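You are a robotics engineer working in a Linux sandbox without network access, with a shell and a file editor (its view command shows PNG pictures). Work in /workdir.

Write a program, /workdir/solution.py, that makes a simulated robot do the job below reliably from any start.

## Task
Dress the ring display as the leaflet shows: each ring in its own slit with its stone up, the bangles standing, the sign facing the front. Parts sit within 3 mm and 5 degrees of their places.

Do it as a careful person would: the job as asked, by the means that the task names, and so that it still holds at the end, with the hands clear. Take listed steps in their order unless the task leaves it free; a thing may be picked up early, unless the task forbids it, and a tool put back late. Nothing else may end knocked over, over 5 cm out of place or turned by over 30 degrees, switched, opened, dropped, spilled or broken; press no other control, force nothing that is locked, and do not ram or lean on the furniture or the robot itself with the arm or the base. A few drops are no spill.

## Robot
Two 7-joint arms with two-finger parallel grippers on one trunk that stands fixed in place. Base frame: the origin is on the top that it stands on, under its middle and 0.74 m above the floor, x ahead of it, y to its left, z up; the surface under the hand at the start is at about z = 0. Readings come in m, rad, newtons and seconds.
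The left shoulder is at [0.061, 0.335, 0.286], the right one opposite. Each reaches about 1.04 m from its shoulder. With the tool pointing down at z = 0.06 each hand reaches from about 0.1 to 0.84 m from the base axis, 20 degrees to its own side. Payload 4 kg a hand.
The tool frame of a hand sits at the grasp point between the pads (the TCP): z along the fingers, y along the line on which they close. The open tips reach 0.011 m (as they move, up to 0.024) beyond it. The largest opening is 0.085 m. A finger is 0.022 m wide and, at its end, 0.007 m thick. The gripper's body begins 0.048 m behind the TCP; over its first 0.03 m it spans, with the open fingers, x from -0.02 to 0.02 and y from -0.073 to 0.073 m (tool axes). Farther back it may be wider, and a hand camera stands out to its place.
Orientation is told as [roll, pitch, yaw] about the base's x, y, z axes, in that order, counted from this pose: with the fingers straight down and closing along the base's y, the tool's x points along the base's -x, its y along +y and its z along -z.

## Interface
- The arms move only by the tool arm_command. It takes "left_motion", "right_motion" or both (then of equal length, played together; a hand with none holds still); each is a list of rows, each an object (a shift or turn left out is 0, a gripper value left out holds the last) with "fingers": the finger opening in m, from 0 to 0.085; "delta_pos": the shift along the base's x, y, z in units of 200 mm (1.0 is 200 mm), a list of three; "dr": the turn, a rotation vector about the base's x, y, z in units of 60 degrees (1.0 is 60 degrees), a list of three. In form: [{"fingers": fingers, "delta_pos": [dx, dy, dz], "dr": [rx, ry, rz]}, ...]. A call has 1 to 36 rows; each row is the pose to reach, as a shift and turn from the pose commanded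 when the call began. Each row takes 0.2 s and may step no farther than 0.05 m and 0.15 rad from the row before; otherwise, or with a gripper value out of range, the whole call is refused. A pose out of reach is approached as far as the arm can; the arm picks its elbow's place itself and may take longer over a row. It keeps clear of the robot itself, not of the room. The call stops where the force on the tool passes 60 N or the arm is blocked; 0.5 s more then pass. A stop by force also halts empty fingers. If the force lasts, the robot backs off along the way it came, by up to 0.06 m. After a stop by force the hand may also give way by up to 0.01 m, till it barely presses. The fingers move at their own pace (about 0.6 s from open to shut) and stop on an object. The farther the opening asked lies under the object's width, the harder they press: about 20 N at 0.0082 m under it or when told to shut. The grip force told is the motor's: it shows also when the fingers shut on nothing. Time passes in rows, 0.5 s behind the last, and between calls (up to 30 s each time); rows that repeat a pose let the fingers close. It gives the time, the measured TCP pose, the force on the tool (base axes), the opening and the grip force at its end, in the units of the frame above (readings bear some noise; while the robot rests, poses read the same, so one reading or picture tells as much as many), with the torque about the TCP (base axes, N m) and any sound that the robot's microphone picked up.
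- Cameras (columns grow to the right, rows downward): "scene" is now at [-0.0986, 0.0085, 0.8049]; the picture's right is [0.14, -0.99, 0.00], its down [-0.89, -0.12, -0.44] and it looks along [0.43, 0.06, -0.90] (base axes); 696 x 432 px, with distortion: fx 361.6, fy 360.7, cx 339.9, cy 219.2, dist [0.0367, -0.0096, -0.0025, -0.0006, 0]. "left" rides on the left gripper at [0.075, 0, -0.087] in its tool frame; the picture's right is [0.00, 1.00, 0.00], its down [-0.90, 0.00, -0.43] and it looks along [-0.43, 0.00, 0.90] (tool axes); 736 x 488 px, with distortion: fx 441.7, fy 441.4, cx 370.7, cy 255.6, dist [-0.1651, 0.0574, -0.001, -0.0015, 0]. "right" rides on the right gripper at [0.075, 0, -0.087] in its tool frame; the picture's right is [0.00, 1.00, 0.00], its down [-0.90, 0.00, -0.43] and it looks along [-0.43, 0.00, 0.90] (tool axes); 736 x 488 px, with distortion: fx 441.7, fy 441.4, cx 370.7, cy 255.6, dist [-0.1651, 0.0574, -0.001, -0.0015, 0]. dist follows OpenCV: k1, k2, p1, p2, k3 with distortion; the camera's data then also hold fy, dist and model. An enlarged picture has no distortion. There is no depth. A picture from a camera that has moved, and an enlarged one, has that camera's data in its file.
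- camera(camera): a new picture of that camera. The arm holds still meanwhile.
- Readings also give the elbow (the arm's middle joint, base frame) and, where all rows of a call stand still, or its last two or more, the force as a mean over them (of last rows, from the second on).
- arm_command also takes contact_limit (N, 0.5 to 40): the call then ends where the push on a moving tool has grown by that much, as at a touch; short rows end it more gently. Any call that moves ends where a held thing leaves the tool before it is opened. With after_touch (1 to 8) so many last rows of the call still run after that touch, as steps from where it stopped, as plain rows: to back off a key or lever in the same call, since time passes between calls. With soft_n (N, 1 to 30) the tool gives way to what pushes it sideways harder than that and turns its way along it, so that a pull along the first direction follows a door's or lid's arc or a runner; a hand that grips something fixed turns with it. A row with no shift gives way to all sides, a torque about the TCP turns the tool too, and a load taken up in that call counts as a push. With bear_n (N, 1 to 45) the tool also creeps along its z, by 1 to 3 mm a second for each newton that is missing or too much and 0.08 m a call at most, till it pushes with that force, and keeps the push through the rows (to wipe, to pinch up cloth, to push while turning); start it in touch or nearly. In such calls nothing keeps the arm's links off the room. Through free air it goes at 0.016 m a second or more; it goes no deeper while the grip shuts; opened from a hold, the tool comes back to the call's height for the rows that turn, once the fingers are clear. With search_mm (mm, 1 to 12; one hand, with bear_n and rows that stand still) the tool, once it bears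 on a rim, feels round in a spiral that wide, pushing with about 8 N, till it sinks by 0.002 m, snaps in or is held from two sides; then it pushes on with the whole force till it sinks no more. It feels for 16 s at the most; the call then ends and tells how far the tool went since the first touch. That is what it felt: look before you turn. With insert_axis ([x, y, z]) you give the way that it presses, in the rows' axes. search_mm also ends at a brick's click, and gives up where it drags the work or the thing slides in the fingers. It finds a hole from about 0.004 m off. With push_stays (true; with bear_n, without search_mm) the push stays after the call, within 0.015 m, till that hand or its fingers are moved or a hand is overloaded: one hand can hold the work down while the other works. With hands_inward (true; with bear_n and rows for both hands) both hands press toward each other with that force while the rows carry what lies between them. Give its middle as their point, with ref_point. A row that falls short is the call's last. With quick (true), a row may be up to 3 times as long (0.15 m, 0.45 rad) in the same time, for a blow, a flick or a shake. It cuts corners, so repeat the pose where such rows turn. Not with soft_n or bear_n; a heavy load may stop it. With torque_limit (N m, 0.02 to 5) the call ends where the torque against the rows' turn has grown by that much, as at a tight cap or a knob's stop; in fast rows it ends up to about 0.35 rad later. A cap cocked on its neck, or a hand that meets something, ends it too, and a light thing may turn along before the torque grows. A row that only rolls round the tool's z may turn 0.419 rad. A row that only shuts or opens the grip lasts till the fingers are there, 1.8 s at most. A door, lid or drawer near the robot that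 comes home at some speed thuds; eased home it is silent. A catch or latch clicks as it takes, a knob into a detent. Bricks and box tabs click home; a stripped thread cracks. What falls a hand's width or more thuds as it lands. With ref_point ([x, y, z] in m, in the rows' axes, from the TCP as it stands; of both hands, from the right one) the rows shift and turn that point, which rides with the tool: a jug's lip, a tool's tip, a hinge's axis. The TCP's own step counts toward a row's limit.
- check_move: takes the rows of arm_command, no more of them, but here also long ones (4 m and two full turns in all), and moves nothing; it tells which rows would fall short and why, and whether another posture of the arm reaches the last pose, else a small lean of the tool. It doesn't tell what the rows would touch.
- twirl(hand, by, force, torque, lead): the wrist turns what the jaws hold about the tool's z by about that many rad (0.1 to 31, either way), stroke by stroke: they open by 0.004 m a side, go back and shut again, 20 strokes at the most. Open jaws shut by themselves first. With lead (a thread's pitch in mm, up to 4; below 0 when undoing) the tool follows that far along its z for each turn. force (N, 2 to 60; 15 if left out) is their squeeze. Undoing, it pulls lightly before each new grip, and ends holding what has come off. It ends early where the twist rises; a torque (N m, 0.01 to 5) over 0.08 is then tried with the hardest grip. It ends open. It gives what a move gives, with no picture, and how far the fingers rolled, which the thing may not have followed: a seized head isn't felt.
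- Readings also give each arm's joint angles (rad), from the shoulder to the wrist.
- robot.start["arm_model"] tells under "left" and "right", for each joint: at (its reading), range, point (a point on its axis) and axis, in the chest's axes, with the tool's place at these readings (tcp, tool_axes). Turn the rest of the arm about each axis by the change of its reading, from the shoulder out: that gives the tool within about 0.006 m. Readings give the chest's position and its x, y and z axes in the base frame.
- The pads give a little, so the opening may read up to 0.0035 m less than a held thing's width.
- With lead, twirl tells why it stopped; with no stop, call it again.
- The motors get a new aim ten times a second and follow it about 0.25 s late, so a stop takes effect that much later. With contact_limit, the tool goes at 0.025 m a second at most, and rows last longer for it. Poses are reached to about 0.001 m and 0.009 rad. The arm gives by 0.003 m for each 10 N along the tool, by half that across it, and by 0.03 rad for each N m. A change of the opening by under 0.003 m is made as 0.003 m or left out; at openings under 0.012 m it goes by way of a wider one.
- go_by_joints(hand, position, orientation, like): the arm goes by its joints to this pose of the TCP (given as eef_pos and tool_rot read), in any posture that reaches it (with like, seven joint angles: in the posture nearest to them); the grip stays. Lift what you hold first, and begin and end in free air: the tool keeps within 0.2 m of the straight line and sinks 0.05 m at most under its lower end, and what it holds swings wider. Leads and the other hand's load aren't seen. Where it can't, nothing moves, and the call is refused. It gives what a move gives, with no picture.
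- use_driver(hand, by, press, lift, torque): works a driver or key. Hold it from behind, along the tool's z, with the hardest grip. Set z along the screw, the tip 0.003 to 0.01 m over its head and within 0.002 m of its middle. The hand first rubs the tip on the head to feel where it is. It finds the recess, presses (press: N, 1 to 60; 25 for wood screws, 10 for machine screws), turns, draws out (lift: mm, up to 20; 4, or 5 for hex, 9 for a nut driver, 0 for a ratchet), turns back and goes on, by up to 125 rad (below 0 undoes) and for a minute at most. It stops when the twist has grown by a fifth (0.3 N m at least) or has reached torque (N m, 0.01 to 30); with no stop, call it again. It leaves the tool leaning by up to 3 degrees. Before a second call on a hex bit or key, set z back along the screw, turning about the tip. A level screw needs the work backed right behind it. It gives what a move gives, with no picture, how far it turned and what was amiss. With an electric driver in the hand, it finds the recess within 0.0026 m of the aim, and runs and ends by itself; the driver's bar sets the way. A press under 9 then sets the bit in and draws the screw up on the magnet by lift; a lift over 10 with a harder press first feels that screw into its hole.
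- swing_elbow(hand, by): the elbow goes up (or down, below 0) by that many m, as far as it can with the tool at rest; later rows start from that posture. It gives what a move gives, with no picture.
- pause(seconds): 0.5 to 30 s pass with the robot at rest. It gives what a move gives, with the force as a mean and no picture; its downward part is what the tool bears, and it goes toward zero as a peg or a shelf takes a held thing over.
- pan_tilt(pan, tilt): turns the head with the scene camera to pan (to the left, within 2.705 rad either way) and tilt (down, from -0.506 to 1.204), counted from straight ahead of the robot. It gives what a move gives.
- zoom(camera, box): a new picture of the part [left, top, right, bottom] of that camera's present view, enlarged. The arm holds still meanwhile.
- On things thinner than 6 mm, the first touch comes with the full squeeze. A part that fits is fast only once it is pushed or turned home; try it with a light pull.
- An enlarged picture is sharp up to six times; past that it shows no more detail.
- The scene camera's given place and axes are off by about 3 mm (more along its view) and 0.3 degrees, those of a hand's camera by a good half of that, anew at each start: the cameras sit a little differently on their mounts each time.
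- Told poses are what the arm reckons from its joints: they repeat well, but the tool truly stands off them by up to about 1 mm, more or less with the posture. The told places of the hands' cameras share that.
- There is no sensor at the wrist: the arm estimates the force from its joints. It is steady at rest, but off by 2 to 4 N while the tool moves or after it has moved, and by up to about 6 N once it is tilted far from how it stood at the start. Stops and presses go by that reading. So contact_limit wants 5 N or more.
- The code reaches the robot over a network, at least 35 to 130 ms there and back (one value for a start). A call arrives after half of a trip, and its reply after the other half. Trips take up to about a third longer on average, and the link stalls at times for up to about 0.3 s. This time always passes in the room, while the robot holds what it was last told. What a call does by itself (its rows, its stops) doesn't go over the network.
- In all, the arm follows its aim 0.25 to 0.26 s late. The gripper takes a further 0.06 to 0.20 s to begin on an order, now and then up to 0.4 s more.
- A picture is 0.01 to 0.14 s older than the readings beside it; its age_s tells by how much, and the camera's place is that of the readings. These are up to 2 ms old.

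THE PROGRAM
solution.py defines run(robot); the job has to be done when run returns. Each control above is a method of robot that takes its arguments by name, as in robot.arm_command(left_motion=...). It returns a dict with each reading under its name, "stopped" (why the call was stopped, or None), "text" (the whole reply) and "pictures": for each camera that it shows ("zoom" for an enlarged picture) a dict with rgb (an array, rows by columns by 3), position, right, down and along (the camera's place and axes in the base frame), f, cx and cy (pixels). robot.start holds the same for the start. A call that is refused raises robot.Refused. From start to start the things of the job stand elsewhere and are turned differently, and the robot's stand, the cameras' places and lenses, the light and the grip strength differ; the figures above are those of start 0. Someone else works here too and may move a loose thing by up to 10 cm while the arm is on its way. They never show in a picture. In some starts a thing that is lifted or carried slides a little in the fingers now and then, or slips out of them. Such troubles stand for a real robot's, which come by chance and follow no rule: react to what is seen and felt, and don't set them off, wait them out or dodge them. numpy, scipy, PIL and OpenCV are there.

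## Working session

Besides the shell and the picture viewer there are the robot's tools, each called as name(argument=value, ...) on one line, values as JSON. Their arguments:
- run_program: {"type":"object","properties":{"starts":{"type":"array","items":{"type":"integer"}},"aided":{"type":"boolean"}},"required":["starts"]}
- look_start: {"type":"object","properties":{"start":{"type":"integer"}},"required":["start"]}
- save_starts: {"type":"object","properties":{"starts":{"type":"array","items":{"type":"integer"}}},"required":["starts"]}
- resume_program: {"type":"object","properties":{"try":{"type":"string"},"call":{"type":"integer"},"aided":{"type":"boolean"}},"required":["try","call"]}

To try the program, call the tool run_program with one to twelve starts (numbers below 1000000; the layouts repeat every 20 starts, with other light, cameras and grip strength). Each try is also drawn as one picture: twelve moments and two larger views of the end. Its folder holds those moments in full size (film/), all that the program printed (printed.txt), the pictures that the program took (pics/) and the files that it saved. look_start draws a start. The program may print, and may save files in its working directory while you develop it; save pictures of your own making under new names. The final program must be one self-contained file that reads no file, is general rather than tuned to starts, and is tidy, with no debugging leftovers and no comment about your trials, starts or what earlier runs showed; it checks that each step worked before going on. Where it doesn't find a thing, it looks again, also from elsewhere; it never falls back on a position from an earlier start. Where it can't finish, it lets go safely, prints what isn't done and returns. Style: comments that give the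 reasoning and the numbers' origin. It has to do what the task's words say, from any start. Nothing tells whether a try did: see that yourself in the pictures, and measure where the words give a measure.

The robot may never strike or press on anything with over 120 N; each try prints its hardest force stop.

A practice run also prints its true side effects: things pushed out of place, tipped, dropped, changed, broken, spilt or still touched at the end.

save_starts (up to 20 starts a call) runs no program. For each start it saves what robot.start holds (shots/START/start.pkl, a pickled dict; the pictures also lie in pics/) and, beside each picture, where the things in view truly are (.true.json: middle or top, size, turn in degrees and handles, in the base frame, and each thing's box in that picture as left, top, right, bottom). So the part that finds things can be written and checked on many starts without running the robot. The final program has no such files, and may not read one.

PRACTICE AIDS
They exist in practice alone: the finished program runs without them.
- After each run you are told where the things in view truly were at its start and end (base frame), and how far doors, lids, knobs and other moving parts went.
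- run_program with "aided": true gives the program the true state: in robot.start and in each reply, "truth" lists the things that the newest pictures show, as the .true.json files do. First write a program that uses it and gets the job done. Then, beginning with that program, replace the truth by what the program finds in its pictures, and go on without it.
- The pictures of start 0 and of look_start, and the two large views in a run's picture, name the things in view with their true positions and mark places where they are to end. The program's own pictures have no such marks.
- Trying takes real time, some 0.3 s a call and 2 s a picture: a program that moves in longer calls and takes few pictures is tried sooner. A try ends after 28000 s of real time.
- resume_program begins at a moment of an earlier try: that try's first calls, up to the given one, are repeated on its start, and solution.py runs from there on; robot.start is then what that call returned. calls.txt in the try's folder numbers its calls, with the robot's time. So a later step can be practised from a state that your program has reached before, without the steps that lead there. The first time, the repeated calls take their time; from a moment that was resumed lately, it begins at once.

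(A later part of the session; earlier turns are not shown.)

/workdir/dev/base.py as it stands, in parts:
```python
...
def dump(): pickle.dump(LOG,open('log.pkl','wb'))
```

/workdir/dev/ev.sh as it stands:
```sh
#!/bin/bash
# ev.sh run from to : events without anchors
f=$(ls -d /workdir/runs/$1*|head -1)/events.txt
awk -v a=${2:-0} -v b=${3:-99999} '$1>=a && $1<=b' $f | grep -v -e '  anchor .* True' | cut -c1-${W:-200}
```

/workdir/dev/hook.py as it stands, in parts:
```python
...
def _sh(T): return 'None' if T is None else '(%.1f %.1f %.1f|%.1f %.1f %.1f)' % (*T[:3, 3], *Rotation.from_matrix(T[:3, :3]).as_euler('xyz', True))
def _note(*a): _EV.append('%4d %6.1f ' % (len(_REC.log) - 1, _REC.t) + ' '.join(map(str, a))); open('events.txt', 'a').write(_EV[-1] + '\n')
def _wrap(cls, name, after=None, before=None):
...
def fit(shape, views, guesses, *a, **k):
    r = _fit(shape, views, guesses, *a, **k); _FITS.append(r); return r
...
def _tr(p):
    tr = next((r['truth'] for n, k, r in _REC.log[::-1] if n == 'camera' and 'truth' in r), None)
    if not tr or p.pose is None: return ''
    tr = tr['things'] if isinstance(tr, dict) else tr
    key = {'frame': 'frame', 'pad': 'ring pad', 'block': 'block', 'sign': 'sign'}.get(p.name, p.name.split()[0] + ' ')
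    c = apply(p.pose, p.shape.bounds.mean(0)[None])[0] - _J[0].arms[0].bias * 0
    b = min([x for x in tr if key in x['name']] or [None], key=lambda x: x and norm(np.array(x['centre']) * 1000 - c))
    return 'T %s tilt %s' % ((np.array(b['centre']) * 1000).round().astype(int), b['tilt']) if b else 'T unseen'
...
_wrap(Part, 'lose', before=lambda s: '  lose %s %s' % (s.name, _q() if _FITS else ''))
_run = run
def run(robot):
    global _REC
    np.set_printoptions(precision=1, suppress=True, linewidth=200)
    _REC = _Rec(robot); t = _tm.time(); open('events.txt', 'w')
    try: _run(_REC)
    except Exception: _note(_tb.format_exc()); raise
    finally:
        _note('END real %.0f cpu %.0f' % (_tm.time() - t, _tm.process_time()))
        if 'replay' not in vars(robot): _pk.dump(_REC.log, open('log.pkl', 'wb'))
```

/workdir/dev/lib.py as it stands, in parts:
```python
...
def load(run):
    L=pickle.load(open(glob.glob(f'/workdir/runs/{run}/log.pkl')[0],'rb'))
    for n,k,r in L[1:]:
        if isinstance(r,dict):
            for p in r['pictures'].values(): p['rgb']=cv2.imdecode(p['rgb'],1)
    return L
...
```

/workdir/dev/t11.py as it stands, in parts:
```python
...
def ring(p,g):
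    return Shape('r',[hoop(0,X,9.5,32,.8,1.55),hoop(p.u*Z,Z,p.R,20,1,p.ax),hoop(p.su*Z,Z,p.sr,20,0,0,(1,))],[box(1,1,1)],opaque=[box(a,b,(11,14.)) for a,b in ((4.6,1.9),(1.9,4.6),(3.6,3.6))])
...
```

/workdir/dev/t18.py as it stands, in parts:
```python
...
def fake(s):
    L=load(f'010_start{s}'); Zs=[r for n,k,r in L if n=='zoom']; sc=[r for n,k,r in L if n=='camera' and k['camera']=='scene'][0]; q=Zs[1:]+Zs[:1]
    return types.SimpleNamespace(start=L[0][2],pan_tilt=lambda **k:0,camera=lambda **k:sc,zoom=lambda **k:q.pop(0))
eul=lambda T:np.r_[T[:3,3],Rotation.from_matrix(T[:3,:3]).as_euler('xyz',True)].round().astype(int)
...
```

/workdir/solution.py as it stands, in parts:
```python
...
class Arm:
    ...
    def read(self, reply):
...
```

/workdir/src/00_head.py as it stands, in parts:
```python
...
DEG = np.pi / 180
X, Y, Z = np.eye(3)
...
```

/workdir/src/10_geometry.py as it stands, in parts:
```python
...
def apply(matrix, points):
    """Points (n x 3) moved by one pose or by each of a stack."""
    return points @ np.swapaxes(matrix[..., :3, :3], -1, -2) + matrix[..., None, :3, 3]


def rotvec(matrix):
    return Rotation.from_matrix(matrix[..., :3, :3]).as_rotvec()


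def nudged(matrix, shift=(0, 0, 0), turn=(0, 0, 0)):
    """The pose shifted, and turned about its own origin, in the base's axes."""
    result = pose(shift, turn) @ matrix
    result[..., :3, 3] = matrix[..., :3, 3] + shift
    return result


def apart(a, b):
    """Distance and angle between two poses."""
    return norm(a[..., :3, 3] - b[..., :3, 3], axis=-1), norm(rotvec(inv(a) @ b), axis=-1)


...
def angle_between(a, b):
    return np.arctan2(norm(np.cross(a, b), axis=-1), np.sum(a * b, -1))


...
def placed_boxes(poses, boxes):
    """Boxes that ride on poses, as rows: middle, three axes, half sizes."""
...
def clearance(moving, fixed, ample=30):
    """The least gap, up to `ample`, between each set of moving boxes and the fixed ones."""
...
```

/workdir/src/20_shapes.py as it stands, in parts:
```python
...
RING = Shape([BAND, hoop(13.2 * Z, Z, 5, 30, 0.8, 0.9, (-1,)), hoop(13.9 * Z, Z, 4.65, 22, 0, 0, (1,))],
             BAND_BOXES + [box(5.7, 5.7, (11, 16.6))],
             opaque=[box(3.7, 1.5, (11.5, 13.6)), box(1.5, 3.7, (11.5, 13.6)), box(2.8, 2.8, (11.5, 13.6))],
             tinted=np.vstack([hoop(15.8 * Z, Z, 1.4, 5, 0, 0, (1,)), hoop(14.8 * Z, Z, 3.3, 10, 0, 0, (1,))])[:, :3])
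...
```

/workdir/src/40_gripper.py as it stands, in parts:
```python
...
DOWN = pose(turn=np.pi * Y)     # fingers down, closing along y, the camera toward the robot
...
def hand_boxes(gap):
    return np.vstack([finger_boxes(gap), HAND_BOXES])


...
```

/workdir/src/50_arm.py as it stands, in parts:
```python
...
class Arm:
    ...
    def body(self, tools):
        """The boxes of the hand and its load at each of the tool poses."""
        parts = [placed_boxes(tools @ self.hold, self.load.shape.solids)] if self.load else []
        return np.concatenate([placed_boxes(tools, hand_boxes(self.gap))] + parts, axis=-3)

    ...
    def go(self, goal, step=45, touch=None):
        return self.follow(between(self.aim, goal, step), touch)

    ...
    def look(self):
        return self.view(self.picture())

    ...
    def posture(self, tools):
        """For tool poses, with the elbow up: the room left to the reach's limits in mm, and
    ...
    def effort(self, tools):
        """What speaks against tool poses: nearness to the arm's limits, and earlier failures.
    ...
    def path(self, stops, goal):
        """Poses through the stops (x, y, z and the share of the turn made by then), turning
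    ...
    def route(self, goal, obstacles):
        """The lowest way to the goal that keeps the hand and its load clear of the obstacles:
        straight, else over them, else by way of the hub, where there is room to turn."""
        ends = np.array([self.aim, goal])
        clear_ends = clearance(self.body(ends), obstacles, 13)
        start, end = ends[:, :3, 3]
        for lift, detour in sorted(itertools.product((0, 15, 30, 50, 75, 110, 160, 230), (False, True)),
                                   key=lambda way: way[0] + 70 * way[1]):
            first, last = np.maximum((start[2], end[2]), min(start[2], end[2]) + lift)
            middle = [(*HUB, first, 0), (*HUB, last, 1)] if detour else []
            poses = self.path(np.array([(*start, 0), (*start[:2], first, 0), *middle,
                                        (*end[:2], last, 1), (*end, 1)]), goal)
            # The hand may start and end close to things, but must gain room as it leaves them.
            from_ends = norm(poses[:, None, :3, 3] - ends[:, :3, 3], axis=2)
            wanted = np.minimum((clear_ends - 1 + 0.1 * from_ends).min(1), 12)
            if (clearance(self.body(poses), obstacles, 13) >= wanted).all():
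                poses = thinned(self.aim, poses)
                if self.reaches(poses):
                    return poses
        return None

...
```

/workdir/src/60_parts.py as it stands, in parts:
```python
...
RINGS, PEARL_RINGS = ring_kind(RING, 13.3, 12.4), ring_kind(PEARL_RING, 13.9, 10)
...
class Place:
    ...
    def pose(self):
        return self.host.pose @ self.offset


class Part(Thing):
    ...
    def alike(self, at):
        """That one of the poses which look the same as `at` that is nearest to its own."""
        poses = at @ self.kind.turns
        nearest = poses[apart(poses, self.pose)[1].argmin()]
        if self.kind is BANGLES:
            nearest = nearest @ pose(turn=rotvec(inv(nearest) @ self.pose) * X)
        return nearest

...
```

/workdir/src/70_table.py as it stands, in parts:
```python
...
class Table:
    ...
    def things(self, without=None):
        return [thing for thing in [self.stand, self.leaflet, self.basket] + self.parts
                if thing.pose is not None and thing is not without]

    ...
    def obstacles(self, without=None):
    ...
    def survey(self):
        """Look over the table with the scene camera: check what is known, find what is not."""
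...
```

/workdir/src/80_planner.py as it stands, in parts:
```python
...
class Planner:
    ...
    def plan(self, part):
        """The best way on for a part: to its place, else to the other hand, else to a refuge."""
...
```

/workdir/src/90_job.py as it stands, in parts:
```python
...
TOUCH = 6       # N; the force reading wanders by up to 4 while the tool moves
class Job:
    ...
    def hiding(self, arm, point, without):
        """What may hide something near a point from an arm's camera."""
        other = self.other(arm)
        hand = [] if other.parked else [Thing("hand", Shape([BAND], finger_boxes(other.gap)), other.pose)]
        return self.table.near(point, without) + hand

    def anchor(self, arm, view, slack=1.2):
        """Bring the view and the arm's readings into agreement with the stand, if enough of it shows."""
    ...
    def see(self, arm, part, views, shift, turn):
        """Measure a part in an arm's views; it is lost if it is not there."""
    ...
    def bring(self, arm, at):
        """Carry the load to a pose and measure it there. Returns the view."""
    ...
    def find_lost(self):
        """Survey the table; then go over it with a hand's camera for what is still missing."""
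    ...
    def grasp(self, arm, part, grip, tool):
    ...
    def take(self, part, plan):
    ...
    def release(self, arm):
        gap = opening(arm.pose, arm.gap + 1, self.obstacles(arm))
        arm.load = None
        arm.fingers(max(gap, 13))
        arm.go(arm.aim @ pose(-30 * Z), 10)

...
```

```bash
cd /workdir/dev; cat > t26.py <<'E'
from t18 import *
for s,n in ((24,'pink ring'),(34,'green ring')):
    J=Job(fake(s)); J.table.survey(); p=[p for p in J.table.parts if p.name==n][0]; print(eul(p.pose),eul(inv(J.table.stand.pose)@p.pose))
    pickle.dump([q.pose for q in J.table.things()],open(f'world{s}.pkl','wb'))
    O=J.table.obstacles(p)
    for g in p.kind.grips:
        T=p.pose@g.tool; lean=angle_between(T[:3,2],-Z)/DEG
        if lean<45:
            hb=placed_boxes(T@pose(-2*Z),hand_boxes(g.width+4)); c=[clearance(hb[None],o[None],5)[0] for o in O]; k=np.argmin(c)
            print(g.width,g.cost,eul(T@DOWN),[a.effort(T[None])[0].round(1) for a in J.arms],'%.1f'%c[k],O[k][[0,4]].round().ravel(),np.argmin([clearance(h[None,None],O,5)[0] for h in hb]))
E
python t26.py
```

```text
[ 157 -306    3    5   85   78] [-115 -204  -21    5   85   78]
20.6 2.0 [ 154 -307   25   -2    5   43] [np.float64(0.3), np.float64(inf)] -33.9 [  60. -330.  172.   48.   24.  172.] 16
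20.6 2.0 [ 154 -307   25    2   -5 -137] [np.float64(0.6), np.float64(inf)] -5.8 [  60. -330.  172.   48.   24.  172.] 14
20.6 0.0 [ 156 -308   25    0    5   73] [np.float64(0.1), np.float64(inf)] -12.9 [  60. -330.  172.   48.   24.  172.] 16
20.6 0.0 [ 156 -308   25    0   -5 -107] [np.float64(5.2), np.float64(inf)] -9.1 [  60. -330.  172.   36.   36.  172.] 11
20.6 2.0 [ 159 -309   25    3    4  104] [np.float64(0.0), np.float64(inf)] -16.6 [  60. -330.  172.   48.   24.  172.] 5
20.6 2.0 [ 159 -309   25   -3   -4  -76] [np.float64(inf), np.float64(inf)] -16.6 [  60. -330.  172.   48.   24.  172.] 11
27 4.0 [ 163 -302   24   -5    0  -17] [np.float64(0.6), np.float64(inf)] -16.4 [  60. -330.  172.   36.   36.  172.] 16
27 4.0 [ 163 -302   24    5    0  163] [np.float64(0.3), np.float64(inf)] -8.2 [ 291. -101.    4.  120.  350.    4.] 6
27 3.0 [ 158 -301   24   -5    0  -17] [np.float64(0.6), np.float64(inf)] -21.2 [  60. -330.  172.   36.   36.  172.] 16
27 3.0 [ 158 -301   24    5    0  163] [np.float64(0.3), np.float64(inf)] -3.4 [ 291. -101.    4.  120.  350.    4.] 6
27 4.0 [ 154 -299   24   -5    0  -17] [np.float64(0.6), np.float64(inf)] -22.9 [  60. -330.  172.   36.   36.  172.] 16
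27 4.0 [ 154 -299   24    5    0  163] [np.float64(0.3), np.float64(inf)] 0.1 [350.   0. -25. 550. 900.  25.] 6
[ 300 -200   18   17   33   21] [  31 -200   -6   17   33   22]
12.4 5.333333333333334 [ 313 -205   50   14   -2   12] [np.float64(0.5), np.float64(4.9)] -3.0 [ 332. -205.   44.    3.   23.   23.] 9
12.4 3.0 [ 306 -207   50   14   -2   12] [np.float64(0.5), np.float64(5.7)] -1.7 [ 351. -205.   17.   38.   30.    9.] 6
12.4 5.333333333333334 [ 299 -208   50   14   -2   12] [np.float64(0.5), np.float64(6.6)] -0.2 [ 351. -205.   17.   38.   30.    9.] 6
12.4 4.333333333333334 [ 318 -204   48   14   10   15] [np.float64(2.1), np.float64(5.9)] -12.6 [ 332. -205.   44.    3.   23.   23.] 8
12.4 2.0 [ 311 -205   49   14   10   15] [np.float64(1.9), np.float64(5.8)] -6.6 [ 332. -205.   44.    3.   23.   23.] 9
12.4 4.333333333333334 [ 305 -207   51   14   10   15] [np.float64(1.8), np.float64(5.7)] -1.0 [ 351. -205.   17.   38.   30.    9.] 6
12.4 3.3333333333333335 [ 322 -202   46   15   21   18] [np.float64(4.1), np.float64(inf)] -16.9 [ 332. -205.   44.    3.   23.   23.] 8
12.4 1.0 [ 316 -204   48   15   21   18] [np.float64(3.9), np.float64(inf)] -15.6 [ 332. -205.   44.    3.   23.   23.] 8
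12.4 3.3333333333333335 [ 310 -206   51   15   21   18] [np.float64(3.7), np.float64(inf)] -9.1 [ 332. -205.   44.    3.   23.   23.] 8
12.4 2.3333333333333335 [ 326 -200   42   17   33   21] [np.float64(6.2), np.float64(inf)] -17.8 [ 332. -205.   44.    3.   31.   13.] 6
12.4 2.3333333333333335 [ 315 -205   50  -17  -33 -159] [np.float64(5.6), np.float64(0.1)] -16.4 [ 332. -205.   44.    3.   23.   23.] 2
12.4 0.0 [ 320 -203   46   17   33   21] [np.float64(6.0), np.float64(inf)] -16.4 [ 332. -205.   44.    3.   23.   23.] 8
12.4 0.0 [ 320 -203   46  -17  -33 -159] [np.float64(5.8), np.float64(0.1)] -16.4 [ 332. -205.   44.    3.   23.   23.] 2
12.4 2.3333333333333335 [ 315 -205   50   17   33   21] [np.float64(5.8), np.float64(inf)] -16.4 [ 332. -205.   44.    3.   23.   23.] 8
12.4 2.3333333333333335 [ 326 -200   42  -17  -33 -159] [np.float64(6.0), np.float64(0.1)] -17.8 [ 332. -205.   44.    3.   31.   13.] 0
12.4 3.3333333333333335 [ 310 -206   51  -15  -21 -162] [np.float64(3.5), np.float64(0.1)] -9.1 [ 332. -205.   44.    3.   23.   23.] 2
12.4 1.0 [ 316 -204   48  -15  -21 -162] [np.float64(3.7), np.float64(0.1)] -15.6 [ 332. -205.   44.    3.   23.   23.] 2
12.4 3.3333333333333335 [ 322 -202   46  -15  -21 -162] [np.float64(3.9), np.float64(0.1)] -16.9 [ 332. -205.   44.    3.   23.   23.] 2
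12.4 4.333333333333334 [ 305 -207   51  -14  -10 -165] [np.float64(1.6), np.float64(0.1)] -1.0 [ 351. -205.   17.   38.   30.    9.] 0
12.4 2.0 [ 311 -205   49  -14  -10 -165] [np.float64(1.8), np.float64(0.1)] -6.6 [ 332. -205.   44.    3.   23.   23.] 3
12.4 4.333333333333334 [ 318 -204   48  -14  -10 -165] [np.float64(2.0), np.float64(0.1)] -12.6 [ 332. -205.   44.    3.   23.   23.] 2
12.4 5.333333333333334 [ 299 -208   50  -14    2 -168] [np.float64(0.4), np.float64(6.2)] -0.2 [ 351. -205.   17.   38.   30.    9.] 0
12.4 3.0 [ 306 -207   50  -14    2 -168] [np.float64(0.4), np.float64(5.4)] -1.7 [ 351. -205.   17.   38.   30.    9.] 0
12.4 5.333333333333334 [ 313 -205   50  -14    2 -168] [np.float64(0.4), np.float64(4.5)] -3.0 [ 332. -205.   44.    3.   23.   23.] 3
```

run_program(starts=[0], aided=true)

```text
start 0: the program crashed; ended at 543 s after 473 calls; force stops 0; side effects: rd plinth is still touched; picture: runs/014_start0/film.png
truly, at the start (base frame, m): empty ring frame middle [0.266, 0.194, 0.019], turned -92.0 degrees; slotted ring pad middle [0.413, 0.147, 0.017], turned -36.0 degrees; empty ring frame middle [0.19, 0.286, 0.019], turned -49.0 degrees; slotted ring pad middle [0.378, 0.318, 0.018], turned -4.0 degrees; white pearl cocktail ring middle [0.219, -0.25, 0.03], turned -90.0 degrees; pink cocktail ring middle [0.191, -0.185, 0.029], turned -90.0 degrees; red cocktail ring middle [0.275, -0.25, 0.029], turned -90.0 degrees; orange cocktail ring middle [0.247, -0.185, 0.029], turned -90.0 degrees; blue cocktail ring middle [0.191, -0.25, 0.029], turned -90.0 degrees; green cocktail ring middle [0.275, -0.185, 0.029], turned -90.0 degrees; purple cocktail ring middle [0.247, -0.25, 0.029], turned -90.0 degrees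; black cocktail ring middle [0.219, -0.185, 0.029], turned -90.0 degrees; slotted bangle block middle [0.39, -0.321, 0.022], turned -134.0 degrees; round gold display bangle middle [0.369, -0.205, 0.045], turned -90.0 degrees; round silver display bangle middle [0.331, -0.205, 0.045], turned -90.0 degrees; new season sign middle [0.385, 0.04, 0.047], turned -90.0 degrees
truly, at the end (base frame, m): empty ring frame middle [0.254, 0.015, 0.03], turned -90.0 degrees; slotted ring pad middle [0.254, 0.082, 0.033], turned -90.0 degrees; empty ring frame middle [0.254, 0.082, 0.03], turned -90.0 degrees; slotted ring pad middle [0.254, 0.015, 0.033], turned -90.0 degrees; white pearl cocktail ring middle [0.286, 0.082, 0.047], turned -90.0 degrees; pink cocktail ring middle [0.265, 0.082, 0.046], turned -89.0 degrees; red cocktail ring middle [0.244, 0.082, 0.046], turned -91.0 degrees; orange cocktail ring middle [0.223, 0.082, 0.046], turned -89.0 degrees; blue cocktail ring middle [0.286, 0.015, 0.046], turned -88.0 degrees; green cocktail ring middle [0.265, 0.015, 0.046], turned 90.0 degrees; purple cocktail ring middle [0.244, 0.015, 0.046], turned -90.0 degrees; black cocktail ring middle [0.222, 0.015, 0.046], turned -90.0 degrees; slotted bangle block middle [0.39, -0.321, 0.059], turned -134.0 degrees; round gold display bangle middle [0.369, -0.205, 0.045], turned -90.0 degrees; round silver display bangle middle [0.331, -0.205, 0.045], turned -90.0 degrees; new season sign middle [0.386, 0.04, 0.047], turned -90.0 degrees
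the pink ring is not where it was
no way for the left arm
no way for the left arm
no way for the left arm
no way for the left arm
no way for the left arm
no way for the left arm
no way for the left arm
no way for the left arm
no way for the left arm
no way for the left arm
no way for the left arm
Traceback (most recent call last):
  File "solution.py", line 1694, in run
    try: _run(_REC)
         ~~~~^^^^^^
  File "solution.py", line 1625, in run
    Job(robot).run()
    ~~~~~~~~~~~~~~^^
  File "solution.py", line 1651, in g
    try: r = f(self, *a, **k)
             ~^^^^^^^^^^^^^^^
  File "solution.py", line 1620, in run
    self.park(arm)
    ~~~~~~~~~^^^^^
  File "solution.py", line 1651, in g
    try: r = f(self, *a, **k)
             ~^^^^^^^^^^^^^^^
  File "solution.py", line 1385, in park
    raise Trouble(f"the {arm.side} arm cannot get out of the way")
<run_path>.Trouble: the left arm cannot get out of the way
```

```bash
cd /workdir; W=210 dev/ev.sh 014 108 | grep -v -e 'anchor' -e TAKE| awk '!/check:/ || c++<4' | head -100; tail -1 runs/014*/events.txt
```

```text
 108  138.6 PUT pad (382.5 319.8 52.5|0.1 0.1 85.9) right w39 c0.0 tool (382.3 315.9 79.8|-0.1 11.7 -94.1) -> (254.6 17.4 64.0|0.1 11.8 -179.7) 
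 115  145.8   load d (-0.1 -0.1 0.3|-0.3 0.3 0.0) q0.67 c0.73 s0.27 / q0.67 c0.73 s0.27 off (-0.2 0.6 26.6|-0.4 0.1 -0.0)T [254  17  59] tilt 0
 115  145.8   see frame (259.2 16.8 28.6|-0.0 -0.0 -179.5) q0.71 c0.12 s0.05 off (-0.8 0.2 0.0|-0.0 -0.0 0.6) T [254  16  30] tilt 0 / q0.68 c0.15 s0.06
 117  150.3   release off (-0.2 0.3 4.1|-0.1 0.2 0.2) F [0.1 1.4 1.1]
 121  153.7   see pad (258.7 16.8 32.3|0.0 0.2 0.2) q0.80 c0.79 s0.39 off (-0.6 -0.0 0.2|0.0 0.1 -0.3) T [254  16  33] tilt 0 / q0.80 c0.79 s0.40
 129  165.8   calibrate left q0.84 c1.00 s0.53 [ 75.5   1.5 -87.1]
 134  172.0   see orange ring (251.2 -183.9 25.6|-1.8 0.1 -0.1) q0.39 c0.67 s0.06  T [ 247 -185   29] tilt 1 / q0.39 c0.68 s0.06
 137  174.9   see orange ring (251.2 -183.9 25.7|-1.4 -0.3 0.2) q0.37 c1.35 s0.09  T [ 247 -185   29] tilt 1 / q0.37 c1.35 s0.10
 139  179.1   grasp gap 12.4 err (-0.4 0.4 -0.0|-0.1 0.1 -0.0)
 141  181.3 PUT orange ring (251.5 -184.3 55.4|-1.6 -0.3 0.4) left w12 c0.0 tool (250.9 -183.3 89.9|1.6 0.4 -179.6) -> (226.7 85.0 77.0|0.0 -0.2 -180.0) 
 148  187.0   load d (0.2 0.1 0.3|0.3 1.1 -1.2) q0.34 c0.58 s0.02 / q0.34 c0.56 s0.02 off (0.6 -0.6 22.0|0.2 1.4 -1.0)T [223  84  67] tilt 2
 148  187.0   see pad (258.6 84.9 32.3|-0.0 0.2 -0.0) q0.74 c0.77 s0.33 off (-0.1 0.2 0.2|-0.0 0.2 -0.0) T [254  84  33] tilt 0 / q0.76 c0.77 s0.35
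 150  191.7   touch F [1.7 0.2 0.5] off (-0.3 -0.4 1.0|0.2 -0.0 -0.0)
 150  191.7   release off (-0.3 -0.4 1.0|0.2 -0.0 -0.0) F [1.7 0.2 0.5]
 154  195.2   see orange ring (226.9 84.9 42.5|-2.2 -0.6 0.7) q0.42 c0.68 s0.07 off (-0.2 -0.0 0.1|-2.2 -0.8 0.7) T [222  84  46] tilt 3 / q0.42 c0.71 s0.08
 159  200.1   see red ring (279.3 -248.8 25.5|-1.7 -0.2 0.1) q0.47 c0.68 s0.11  T [ 275 -250   29] tilt 1 / q0.50 c0.63 s0.12
 162  202.8   see red ring (279.3 -248.9 25.5|-1.8 -0.5 -0.2) q0.40 c1.39 s0.13  T [ 275 -250   29] tilt 1 / q0.40 c1.40 s0.14
 164  206.1   grasp gap 12.4 err (0.1 0.3 0.5|-0.2 0.0 0.3)
 166  208.7 PUT red ring (279.1 -249.5 55.1|-2.0 -0.5 -0.4) left w12 c0.0 tool (278.9 -248.3 89.0|2.0 0.5 179.6) -> (248.3 84.9 76.4|0.0 -0.1 180.0) 
 173  215.1   load d (0.1 0.1 0.1|0.3 -0.2 -0.2) q0.32 c0.57 s0.01 / q0.32 c0.55 s0.01 off (0.6 -0.4 21.1|0.1 -0.3 -0.2)T [244  83  67] tilt 1
 173  215.1   see pad (258.7 84.8 32.5|-0.0 0.4 0.1) q0.75 c0.62 s0.28 off (-0.0 0.2 0.4|-0.0 0.4 0.1) T [254  84  33] tilt 0
 175  220.2   touch F [0.6 0.5 0. ] off (0.6 -0.1 0.0|0.2 -0.0 0.2)
 175  220.2   release off (0.6 -0.1 0.0|0.2 -0.0 0.2) F [0.6 0.5 0. ]
 179  223.5   see red ring (248.4 84.6 42.5|-4.0 -0.1 -0.5) q0.36 c0.68 s0.02 off (0.2 -0.3 -0.1|-4.0 -0.5 -0.6) T [244  83  46] tilt 5 / q0.38 c0.68 s0.05
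 184  228.2   see pink ring (195.2 -183.8 25.6|-1.7 0.8 -0.8) q0.36 c0.69 s0.04  T [ 191 -185   29] tilt 1 / q0.38 c0.66 s0.05
 187  230.9   see pink ring (195.1 -183.8 25.7|-1.5 0.2 -1.0) q0.36 c1.36 s0.08  T [ 191 -185   29] tilt 1 / q0.37 c1.35 s0.09
 189  234.2   grasp gap 12.4 err (0.4 0.4 0.0|-0.4 -0.2 0.1)
 191  236.4 PUT pink ring (194.8 -183.2 54.8|-1.5 0.2 -1.1) left w12 c0.0 tool (195.4 -182.3 89.2|1.5 -0.4 178.9) -> (269.9 84.9 76.9|0.0 -0.6 -179.9) 
 198  242.8   load d (0.2 0.4 0.0|0.5 -1.5 -0.9) q0.29 c0.57 s-0.01 / q0.31 c0.53 s0.00 off (0.4 0.2 21.6|0.5 -1.6 -0.8)T [265  84  67] tilt 2
 198  242.8   see pad (259.0 84.5 32.8|0.3 0.9 0.2) q0.69 c0.51 s0.20 off (0.3 -0.2 0.7|0.3 0.9 0.2) T [254  83  33] tilt 0
 200  247.6   touch F [ 1.2 -0.4 -0.5] off (0.3 0.1 -0.0|0.0 -0.2 -0.3)
 200  247.6   release off (0.3 0.1 -0.0|0.0 -0.2 -0.3) F [ 1.2 -0.4 -0.5]
 204  251.3   lose pink ring q0.20 c0.68 s-0.07
 204  251.3 TROUBLE the pink ring is not where it was
 209  254.7   see red ring (248.6 84.3 42.9|-4.3 -0.5 -0.7) q0.39 c0.67 s0.04 off (-0.0 -0.1 -0.0|-4.7 -1.4 -0.8) T [244  83  46] tilt 5 / q0.40 c0.68 s0.06
 212  257.3   see red ring (248.5 84.3 43.1|-4.9 -0.9 -0.4) q0.39 c1.39 s0.10 off (-0.1 -0.1 0.1|-5.3 -1.8 -0.6) T [244  83  46] tilt 5 / q0.40 c1.39 s0.14
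 214  260.8   grasp gap 12.4 err (0.3 0.0 -0.0|0.1 -0.0 0.1)
 216  263.1 PUT red ring (248.4 84.2 65.3|-4.9 -1.0 -0.5) left w12 c0.0 tool (248.2 87.2 99.7|4.9 0.9 179.5) -> (249.5 84.2 77.4|-0.3 -0.9 -179.8) 
 223  267.7   load d (-0.1 -0.0 -0.1|-0.3 -0.2 0.2) q0.25 c0.59 s-0.03 / q0.24 c0.55 s-0.03 off (0.3 0.2 21.5|-0.4 -0.4 0.5)T [245  83  68] tilt 2
 223  267.7   see pad (258.8 84.3 32.9|0.0 0.9 0.3) q0.65 c0.63 s0.22 off (0.2 -0.4 0.8|0.0 0.9 0.3) T [254  83  33] tilt 0
 225  272.7   touch F [1.6 2.2 0.4] off (-0.2 0.3 -0.4|-0.1 0.1 0.3)
 225  272.7   release off (-0.2 0.3 -0.4|-0.1 0.1 0.3) F [1.6 2.2 0.4]
 229  276.2   see red ring (248.5 84.7 43.0|-4.1 -0.1 -0.9) q0.27 c0.68 s-0.04 off (-0.0 0.5 0.0|-4.1 -1.0 -1.2) T [243  83  46] tilt 11 / q0.28 c0.68 s-0.02
 234  279.5   see red ring (248.3 83.1 42.8|-10.2 -0.3 0.5) q0.33 c0.67 s-0.00 FREE off (-0.2 -1.1 -0.2|-10.2 -1.2 0.2) T [243  83  46] tilt 11 / q0.38 c0.68 s0.04
 237  282.1   see red ring (248.2 82.9 43.1|-11.7 0.5 1.3) q0.31 c1.34 s-0.02 FREE off (-0.3 -1.3 0.0|-11.8 -0.4 1.0) T [243  83  46] tilt 11 / q0.35 c1.34 s0.06
 239  285.4   grasp gap 12.4 err (0.2 0.0 0.4|-0.1 -0.0 -0.0)
 241  287.6 PUT red ring (247.3 83.1 65.8|-11.8 0.5 1.3) left w12 c0.0 tool (247.7 90.1 99.2|11.8 -0.5 -178.7) -> (249.3 84.2 77.1|-0.0 -0.9 -179.7) 
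 248  292.2   load d (0.2 0.1 0.4|0.8 -0.8 -0.4) q0.28 c0.58 s-0.01 / q0.29 c0.54 s-0.01 off (-0.2 0.4 20.9|0.7 -0.8 -0.4)T [244  83  67] tilt 1
 248  292.2   see pad (258.5 83.2 32.9|0.1 -0.1 0.1) q0.63 c0.63 s0.20 off (-0.1 -1.4 0.8|0.1 -0.1 0.1) T [254  82  33] tilt 0
 250  296.9   release off (0.3 0.3 -0.9|-0.0 -0.1 0.3) F [-0.8  1.   5.6]
 254  300.8   see red ring (248.2 83.0 42.8|-3.9 -0.1 -0.7) q0.37 c0.67 s0.03 off (0.2 -0.2 -0.1|-4.0 -0.1 -0.8) T [243  82  46] tilt 5 / q0.38 c0.66 s0.05
 266  306.1 SURVEY (272.4 1.0 24.1|0.0 0.0 -0.1) pink ring (268.6 83.5 42.7|-3.1 -0.2 1.8); pearl ring (222.9 -248.8 25.5|-0.7 0.8 -0.2); black ring (223.5 -183.3 25.5|0.6 -0.3 1.8); purple ring (251.1 -248.6 2
 271  315.7   see pink ring (269.1 83.2 42.9|-3.4 0.5 -0.7) q0.28 c0.68 s-0.02 off (0.1 0.0 -0.0|-3.5 0.5 -0.8) T [265  82  46] tilt 5 / q0.28 c0.68 s-0.01
 276  322.1   see pearl ring (223.2 -248.8 25.5|-1.8 0.3 0.3) q0.56 c0.62 s0.16  T [ 219 -250   30] tilt 1 / q0.59 c0.58 s0.17
 279  324.8   see pearl ring (223.2 -248.8 25.8|-1.6 0.0 -0.1) q0.53 c1.28 s0.30  T [ 219 -250   30] tilt 1 / q0.55 c1.23 s0.30
 281  328.5   grasp gap 10.0 err (0.1 -0.6 0.8|-0.1 -0.2 -0.0)
 283  330.7 PUT pearl ring (223.2 -248.9 54.2|-1.7 0.0 -0.1) left w10 c0.0 tool (223.4 -247.8 88.6|1.7 -0.3 179.9) -> (290.1 83.2 77.2|-0.1 -0.2 -179.9) 
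 290  337.3   load d (0.2 -0.0 -0.2|0.3 -0.6 -0.4) q0.45 c0.43 s0.06 / q0.45 c0.45 s0.07 off (0.6 -0.1 21.3|0.3 -0.8 -0.2)T [286  82  69] tilt 1
 290  337.3   see pad (259.2 83.1 32.7|0.1 -0.2 -0.0) q0.64 c0.40 s0.13 off (0.5 -1.6 0.7|0.1 -0.2 -0.0) T [254  82  33] tilt 0
 292  341.9   release off (0.4 -0.4 -0.2|-0.2 -0.1 -0.1) F [-0.9  1.1  3.2]
 296  345.9   see pearl ring (290.8 83.1 42.8|-4.9 -0.8 -0.1) q0.42 c0.62 s0.06 off (0.2 0.0 -0.1|-5.1 -0.6 -0.1) T [286  82  47] tilt 5 / q0.43 c0.60 s0.07
 301  349.3   see pearl ring (290.9 83.0 42.8|-4.1 -0.8 -0.2) q0.52 c0.62 s0.12 off (0.2 -0.1 -0.1|-4.2 -0.6 -0.2) T [286  82  47] tilt 5 / q0.53 c0.62 s0.14
 306  354.6   see black ring (223.2 -183.8 25.6|-1.8 -0.6 0.2) q0.46 c0.68 s0.10  T [ 219 -185   29] tilt 1 / q0.46 c0.68 s0.11
 309  358.1   see black ring (223.3 -183.8 25.4|-1.9 -0.6 0.2) q0.43 c1.36 s0.17  T [ 219 -185   29] tilt 1 / q0.44 c1.34 s0.18
 311  361.3   grasp gap 12.4 err (0.1 -0.2 0.3|-0.2 0.1 -0.1)
 313  363.7 PUT black ring (223.3 -184.0 55.1|-2.0 -0.6 0.3) left w12 c0.0 tool (223.1 -182.8 89.3|2.0 0.6 -179.7) -> (227.4 16.6 76.5|-0.0 -0.1 -179.8) 
 320  369.0   load d (0.4 -0.0 0.3|0.0 0.1 -0.3) q0.31 c0.58 s0.01 / q0.33 c0.57 s0.02 off (0.2 -0.6 21.5|0.0 0.2 -0.3)T [223  15  67] tilt 1
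 320  369.0   see pad (258.7 17.1 32.3|0.0 0.2 0.2) q0.73 c0.77 s0.32 off (-0.5 0.3 0.2|0.0 0.2 -0.3) T [254  16  33] tilt 0 / q0.75 c0.77 s0.35
 322  374.0   touch F [1.7 0.7 1.3] off (0.3 -0.3 0.3|0.0 0.1 -0.3)
 322  374.0   release off (0.3 -0.3 0.3|0.0 0.1 -0.3) F [1.7 0.7 1.3]
 326  377.3   see black ring (227.0 16.7 42.5|-4.3 -1.2 0.1) q0.44 c0.70 s0.08 off (-0.2 -0.3 0.0|-4.3 -1.3 -0.1) T [222  16  46] tilt 5 / q0.44 c0.70 s0.09
 331  380.7   see black ring (227.0 16.7 42.5|-3.6 -1.4 0.1) q0.44 c0.68 s0.08 off (-0.2 -0.3 0.1|-3.6 -1.5 -0.1) T [222  16  46] tilt 5 / q0.45 c0.68 s0.10
 336  385.5   see purple ring (251.3 -248.8 25.5|-1.3 -0.1 -0.6) q0.42 c0.67 s0.08  T [ 247 -250   29] tilt 1 / q0.44 c0.63 s0.09
 339  388.2   see purple ring (251.4 -248.7 25.4|-1.7 -0.4 -0.9) q0.41 c1.35 s0.14  T [ 247 -250   29] tilt 1 / q0.41 c1.38 s0.16
 341  391.4   grasp gap 12.4 err (-0.1 -0.4 0.0|-0.0 0.0 -0.0)
 343  393.9 PUT purple ring (251.5 -248.1 54.9|-1.7 -0.4 -0.9) left w12 c0.0 tool (251.3 -247.1 89.3|1.7 0.4 179.1) -> (248.3 17.0 76.8|-0.0 -0.1 -179.8) 
 350  399.5   load d (0.1 0.1 0.2|0.0 -0.7 0.6) q0.27 c0.58 s-0.02 / q0.26 c0.59 s-0.02 off (0.1 0.1 21.3|-0.1 -0.7 0.4)T [244  15  67] tilt 2
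 350  399.5   see pad (259.0 16.8 32.9|-0.3 0.8 0.5) q0.71 c0.64 s0.26 off (-0.2 -0.0 0.8|-0.3 0.8 0.0) T [254  16  33] tilt 0
 352  404.7   touch F [1.3 0.6 0.7] off (-0.0 0.4 -0.4|-0.1 0.1 0.0)
 352  404.7   release off (-0.0 0.4 -0.4|-0.1 0.1 0.0) F [1.3 0.6 0.7]
 356  408.0   see purple ring (248.6 16.6 43.0|-4.6 -0.8 0.1) q0.37 c0.68 s0.03 off (-0.1 -0.1 0.0|-4.2 -1.6 -0.5) T [243  16  46] tilt 6 / q0.38 c0.66 s0.04
 361  411.4   see purple ring (248.5 16.8 43.0|-4.6 -1.0 0.2) q0.43 c0.67 s0.07 off (-0.1 0.0 0.0|-4.3 -1.8 -0.3) T [243  16  46] tilt 6 / q0.44 c0.66 s0.09
 364  414.1   see purple ring (248.4 16.5 43.3|-5.9 -0.5 0.6) q0.45 c1.39 s0.17 off (-0.3 -0.3 0.3|-5.6 -1.3 0.1) T [243  16  46] tilt 6 / q0.45 c1.45 s0.21
 366  417.7   grasp gap 12.4 err (1.0 -0.2 -0.2|0.2 0.3 0.3)
 368  419.9 PUT purple ring (247.7 16.8 64.8|-5.8 -0.5 0.5) left w12 c0.0 tool (248.3 20.3 99.3|5.8 0.7 -179.5) -> (250.1 17.0 77.7|0.3 -0.5 -179.5) 
 375  424.4   load d (-0.4 0.2 -0.1|0.6 -0.8 0.0) q0.20 c0.58 s-0.06 / q0.20 c0.57 s-0.06 off (-0.1 -0.3 20.9|0.4 -0.8 -0.1)T [244  15  67] tilt 2
 375  424.4   see pad (258.1 16.4 32.9|-0.3 0.5 0.7) q0.73 c0.62 s0.26 off (-1.2 -0.4 0.8|-0.3 0.4 0.2) T [253  15  33] tilt 0
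 377  429.4   touch F [-0.2  1.9  0.9] off (0.2 -0.0 0.3|0.0 0.0 0.2)
 377  429.4   release off (0.2 -0.0 0.3|0.0 0.0 0.2) F [-0.2  1.9  0.9]
 381  432.9   see purple ring (247.8 16.4 43.0|-4.8 1.2 0.8) q0.33 c0.69 s0.00 off (0.1 0.1 -0.0|-4.5 0.8 0.1) T [243  16  46] tilt 11 / q0.36 c0.66 s0.02
 386  436.3   see purple ring (248.0 16.1 42.6|-11.0 -0.6 1.5) q0.34 c0.68 s0.01 FREE off (0.3 -0.3 -0.4|-10.6 -1.0 0.8) T [243  16  46] tilt 11 / q0.40 c0.68 s0.06
 389  439.0   see purple ring (247.9 16.0 42.5|-11.4 -0.3 1.8) q0.37 c1.36 s0.01 FREE off (0.3 -0.3 -0.5|-11.0 -0.7 1.1) T [243  16  46] tilt 11 / q0.38 c1.36 s0.11
 391  442.5   grasp gap 12.4 err (0.3 0.1 -0.2|0.1 -0.3 0.0)
 393  444.7 PUT purple ring (248.0 16.4 64.4|-11.3 -0.4 1.8) left w12 c0.0 tool (247.8 23.2 98.5|11.3 0.1 -178.3) -> (248.2 16.6 77.7|0.3 -0.7 -179.3) 
 400  449.3   load d (0.0 -0.0 0.2|-0.5 -0.8 -1.4) q0.24 c0.58 s-0.04 / q0.24 c0.58 s-0.04 off (-0.0 -0.1 21.6|-0.6 -0.6 -1.2)T [243  15  68] tilt 1
 400  449.3   see pad (258.6 16.3 33.0|-0.5 0.4 0.6) q0.74 c0.65 s0.28 off (-0.6 -0.5 0.9|-0.5 0.4 0.1) T [254  15  33] tilt 0
 402  454.0   release off (0.2 -0.7 -0.8|-0.4 -0.2 -0.2) F [-0.5  2.5  1.6]
 406  458.2   see purple ring (248.2 16.4 43.0|-2.7 0.3 1.2) q0.35 c0.68 s0.03 off (-0.0 0.0 -0.0|-2.2 -0.1 0.5) T [243  15  46] tilt 3 / q0.35 c0.66 s0.03
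 411  462.6   see green ring (279.3 -183.8 25.5|-1.7 -0.3 -0.0) q0.45 c0.68 s0.10  T [ 275 -185   29] tilt 1 / q0.46 c0.66 s0.10
 414  465.2   see green ring (279.4 -183.8 25.5|-1.7 -0.2 0.2) q0.39 c1.35 s0.11  T [ 275 -185   29] tilt 1 / q0.39 c1.38 s0.12
 473  542.6 END real 566 cpu 60
```

```bash
cd /workdir; W=250 dev/ev.sh 014 455 | grep -v -e 'anchor' | head -12
python - <<'E'
s=open('dev/hook.py').read()
s=s.replace("_run = run\n",'''_AF = 'bias mount calibrated parked hold failed aim shut_at white'.split()
_STATES = {}
def _save(J):
    import copy
    T = J.table
    _STATES[len(_REC.log) - 1 + _BASE] = copy.deepcopy(dict(table={k: v for k, v in vars(T).items() if k in ('white',)}, things=[{k: v for k, v in vars(t).items() if k in 'pose checked last missed troubles trim'.split()} for t in [T.stand, T.leaflet, T.basket] + T.parts],
        arms=[dict({k: v for k, v in vars(a).items() if k in _AF}, load=T.parts.index(a.load) if a.load else None) for a in J.arms]))
def _restore(J, st):
    T = J.table; vars(T).update(st['table'])
    for t, d in zip([T.stand, T.leaflet, T.basket] + T.parts, st['things']): vars(t).update(d)
    for a, d in zip(J.arms, st['arms']):
        vars(a).update(d); a.load = None if d['load'] is None else T.parts[d['load']]; a.read(_REC.start)
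_wrap(Job, 'step', before=lambda s, p: _save(s))
_RESUME, _BASE = globals().get('_RESUME'), globals().get('_BASE', 0)
if _RESUME:
    import base64 as _b64
    _wrap(Job, '__init__', after=lambda s, r, b, rb: _restore(s, _pk.loads(_b64.b64decode(_RESUME))))
_run = globals().get('experiment', run)
''')
s=s.replace("    try: _run(_REC)\n","""    if _RESUME:
        _REC.start = dict(robot.pause(seconds=0.5), pictures={k: robot.camera(camera=k)['pictures'][k] for k in ('left', 'right')}); _REC.log = [('start', {}, _REC.start)]; globals()['_BASE'] += 3
    try: _run(_REC)
""")
s=s.replace("(len(_REC.log) - 1, _REC.t)","(len(_REC.log) - 1 + _BASE, _REC.t)")
s=s.replace("_pk.dump(_REC.log, open('log.pkl', 'wb'))","_pk.dump(_REC.log, open('log.pkl', 'wb')); _pk.dump((_BASE, _STATES), open('states.pkl', 'wb'))")
s=s.replace(", _wrap(Job, 'step')","")
open('dev/hook.py','w').write(s)
E
cat > dev/mk.sh <<'E'
#!/bin/bash
# mk.sh [extra.py|-] [run call]  builds solution.py with the recorder (and a saved state); mk.sh final builds the plain file
cd /workdir
if [ "$1" = final ]; then cat src/[0-9]*.py > solution.py; else
 cat src/[0-9]*.py > solution.py
 [ -n "$1" -a "$1" != - ] && cat $1 >> solution.py
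 [ -n "$2" ] && python - $2 $3 >> solution.py <<'P'
import sys,pickle,glob,base64
b,S=pickle.load(open(glob.glob(f'/workdir/runs/{sys.argv[1]}*/states.pkl')[0],'rb')); c=int(sys.argv[2])
if c not in S: print(list(S),file=sys.stderr)
print('\n_RESUME, _BASE = %r, %d'%(base64.b64encode(pickle.dumps(S[c])),c))
P
 cat dev/hook.py >> solution.py
fi
python -m py_compile solution.py && wc -l solution.py
E
```

```text
 455  518.2   load d (-0.0 0.3 -0.1|0.8 0.4 -0.5) q0.31 c0.58 s0.00 / q0.31 c0.57 s0.00 off (0.6 -0.6 21.5|0.8 0.3 -0.5)T [286  15  68] tilt 1
 455  518.2   see pad (258.5 16.0 33.0|-0.8 0.8 0.7) q0.54 c0.38 s0.09 off (-0.7 -0.8 0.9|-0.8 0.8 0.2) T [254  15  33] tilt 0
 457  522.9   release off (0.5 0.1 -0.4|0.1 0.1 -0.2) F [0.9 0.3 2.5]
 461  526.8   see blue ring (290.3 16.3 42.5|0.7 1.4 0.6) q0.28 c0.68 s-0.02 off (0.1 -0.2 -0.1|1.6 0.6 -0.1) T [286  15  46] tilt 1 / q0.30 c0.66 s-0.00
 461  526.8 TAKE block (394.0 -320.2 20.8|-0.3 -0.2 136.4) left w58 c2.8 tool (376.9 -304.0 41.2|-0.3 11.8 136.3) -> (234.7 -66.9 52.5|0.0 12.0 179.9) 
 466  533.0   see block (394.2 -320.3 20.5|0.1 0.1 136.1) q0.74 c0.78 s0.34  T [ 390 -321   22] tilt 0
 469  535.7   see block (394.2 -320.3 20.7|-0.0 -0.1 136.1) q0.74 c1.55 s0.68  T [ 390 -321   22] tilt 0 / q0.74 c0.78 s0.34
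 471  540.2   grasp gap 58.0 err (-0.0 0.1 -0.1|-0.2 0.2 0.1)
 473  542.6 PUT block (393.9 -319.9 57.5|0.2 -0.1 136.0) left w58 c0.0 tool (377.0 -303.5 78.2|0.2 12.1 136.0) -> (234.7 -66.9 52.7|0.0 12.2 179.9) 
 473  542.6 TROUBLE no way for the left arm
 473  542.6 PUT block (393.9 -319.9 57.5|0.2 -0.1 136.0) left w58 c0.0 tool (377.0 -303.5 78.2|0.2 12.1 136.0) -> (281.9 -67.0 52.7|0.0 12.2 -0.1) 
 473  542.6 TROUBLE no way for the left arm
```

```bash
cd /workdir/dev; cat > t27.py <<'E'
from t18 import *
L=load('014_start0'); Zs=[r for n,k,r in L if n=='zoom'][:9]; sc=[r for n,k,r in L if n=='camera' and k['camera']=='scene'][0]
J=Job(types.SimpleNamespace(start=L[0][2],pan_tilt=lambda **k:0,camera=lambda **k:sc,zoom=lambda **k:Zs.pop(0),check_move=lambda **k:{'text':''})); J.table.survey()
for p in J.table.parts[:12]: p.pose=p.place.pose
for a in J.arms: a.bias=np.array([4.4,1,0]); a.read(L[473][2]); a.aim=a.pose
a=J.arms[0]; p=J.table.parts[12]; p.pose=nudged(p.pose,37*Z); a.load=p; a.hold=inv(a.pose)@p.pose
pl=J.planner.plan(p); g=nudged(pl.goal,17*Z)@inv(a.hold)@pose((0,5,-10)); O=J.obstacles(a)
s,e=a.aim[:3,3],g[:3,3]
P=a.path(np.array([(*s,0),(*s[:2],s[2]+50,0),(*e[:2],s[2]+50,1),(*e,1)]),g)
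for q,c,t in zip(P,clearance(a.body(P),O,13),a.posture(P)[1]):
    k=np.argmin([clearance(a.body(q[None]),o[None],13)[0] for o in O]); print(eul(q@DOWN),round(c,1),round(t,2),O[k][[0,4]].round().ravel() if c<13 else '')
print(a.twist,clearance(a.body(np.array([a.aim,g])),O,13))
E
python t27.py
```

```text
[ 377 -304   91    0   12  136] 5.8 3.55 [ 423. -492.   49.  146.  121.   48.]
[ 377 -304  103    0   12  136] 5.8 3.55 [ 423. -492.   49.  146.  121.   48.]
[ 377 -304  116    0   12  136] 5.9 3.55 [ 423. -492.   49.  146.  121.   48.]
[ 377 -304  128    0   12  136] 5.9 3.54 [ 423. -492.   49.  146.  121.   48.]
[ 370 -292  128    0   12  138] 13.0 3.6 
[ 363 -280  128    0   12  140] 13.0 3.65 
[ 355 -269  128    0   12  143] 13.0 3.7 
[ 348 -257  128    0   12  145] 13.0 3.75 
[ 341 -245  128    0   12  147] 13.0 3.8 
[ 334 -234  128    0   11  149] 13.0 3.86 
[ 326 -222  128    0   11  151] 13.0 3.91 
[ 319 -211  128    0   11  153] 13.0 3.97 
[ 312 -199  128    0   11  156] 13.0 4.02 
[ 305 -187  128    0   11  158] 13.0 4.08 
[ 298 -176  128    0   11  160] 13.0 4.13 
[ 290 -164  128    0   11  162] 13.0 4.19 
[ 283 -153  128    0   11  164] 13.0 4.25 
[ 276 -141  128    0   12  167] 13.0 4.31 
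[ 269 -129  128    0   12  169] 13.0 4.37 
[ 261 -118  128    0   12  171] 13.0 4.43 
[ 254 -106  128    0   12  173] 13.0 4.49 
[247 -95 128   0  12 175] 13.0 4.55 
[240 -83 128   0  12 177] 13.0 4.61 
[232 -71 128   0  12 180] 13.0 4.68 
[232 -71 116   0  12 180] 13.0 4.69 
[232 -71 104   0  12 180] 13.0 4.71 
[232 -71  92   0  12 180] 13.0 4.73 
[232 -71  79   0  12 180] 13.0 4.75 
3.7735926535897932 [ 5.87 13.  ]
```

```bash
cd /workdir; python - <<'E'
def sub(f,a,b):
    s=open(f).read(); assert a in s,(f,a); open(f,'w').write(s.replace(a,b))
sub('src/50_arm.py','norm(poses[:, None, :3, 3] - ends[:, :3, 3], axis=2)','norm(poses[:, None, :2, 3] - ends[:, :2, 3], axis=2)')
sub('dev/hook.py','if _RESUME:\n    import','if _RESUME and _RESUME != "none":\n    import')
E
cat > dev/x1.py <<'E'

_RESUME, _BASE = 'none', 121
def experiment(robot):
    J = Job(robot); J.find_lost(); T = J.table; ring = T.parts[4]; pad = ring.place.host
    J.take(ring, J.planner.plan(ring)); arm = [a for a in J.arms if a.load][0]
    plan = J.planner.plan(ring); turn = inv(ring.place.pose) @ plan.goal
    grip = [g for g in RINGS.grips if g.cost == 0]
    def above(h, dy=0, roll=0): return nudged(ring.place.pose @ turn, (0, dy, h), roll * DEG * X)
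    def measure():
        v = arm.look(); J.anchor(arm, v); J.see(arm, pad, [v], 1, 1.5 * DEG)
        oth = J.hiding(arm, ring.pose[:3, 3], ring)
        f = fit(RING, [v], ring.alike(ring.place.pose), (.4, .4, .3), np.array([6, 3, 2]) * DEG, oth, 60, pad.pose[:3, :3]); ring.pose = f.pose
        d = f.pose @ inv(ring.alike(ring.place.pose)); head = apply(f.pose, 14 * Z[None])[0] - apply(ring.place.pose, 14 * Z[None])[0]
        return 'rot %s head %s q%.2f pad %s %s' % (rotvec(d) / DEG, head, f.quality, pad.pose[:2, 3], _tr(ring))
    for dy, h, roll in [(0, -3, 0), (0, 0.6, 0), (0, 2, 0), (.8, -3, 0), (-.8, -3, 0), (.8, .6, 0), (-.8, .6, 0), (0, .6, 4), (0, .6, -4), (0, -3, 4), (0, -3, 0), (0, 0.6, 0), (0, 3.5, 0), (1.6, .6, 0)]:
        v = J.bring(arm, above(21)); J.see(arm, pad, [v], 1, 1.5 * DEG)
        arm.go(above(13, dy, roll) @ inv(arm.hold), 5)
        t = arm.go(above(h, dy, roll) @ inv(arm.hold), 1.5, TOUCH); arm.read(robot.pause(seconds=.5))
        at = (ring.pose - ring.place.pose)[:3, 3]; F = arm.force
        J.release(arm); m = measure()
        _note('EXP', dy, h, roll, 'touch', t, at, F, m)
        g = min(grip, key=lambda g: apart(ring.pose @ g.tool, arm.pose)[1])
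        tool = ring.pose @ g.tool; arm.go(tool @ pose(-12 * Z), 10); J.grasp(arm, ring, g, tool); arm.go(nudged(arm.aim, 25 * Z), 4)
E
dev/mk.sh dev/x1.py
```

```text
1740 solution.py
```

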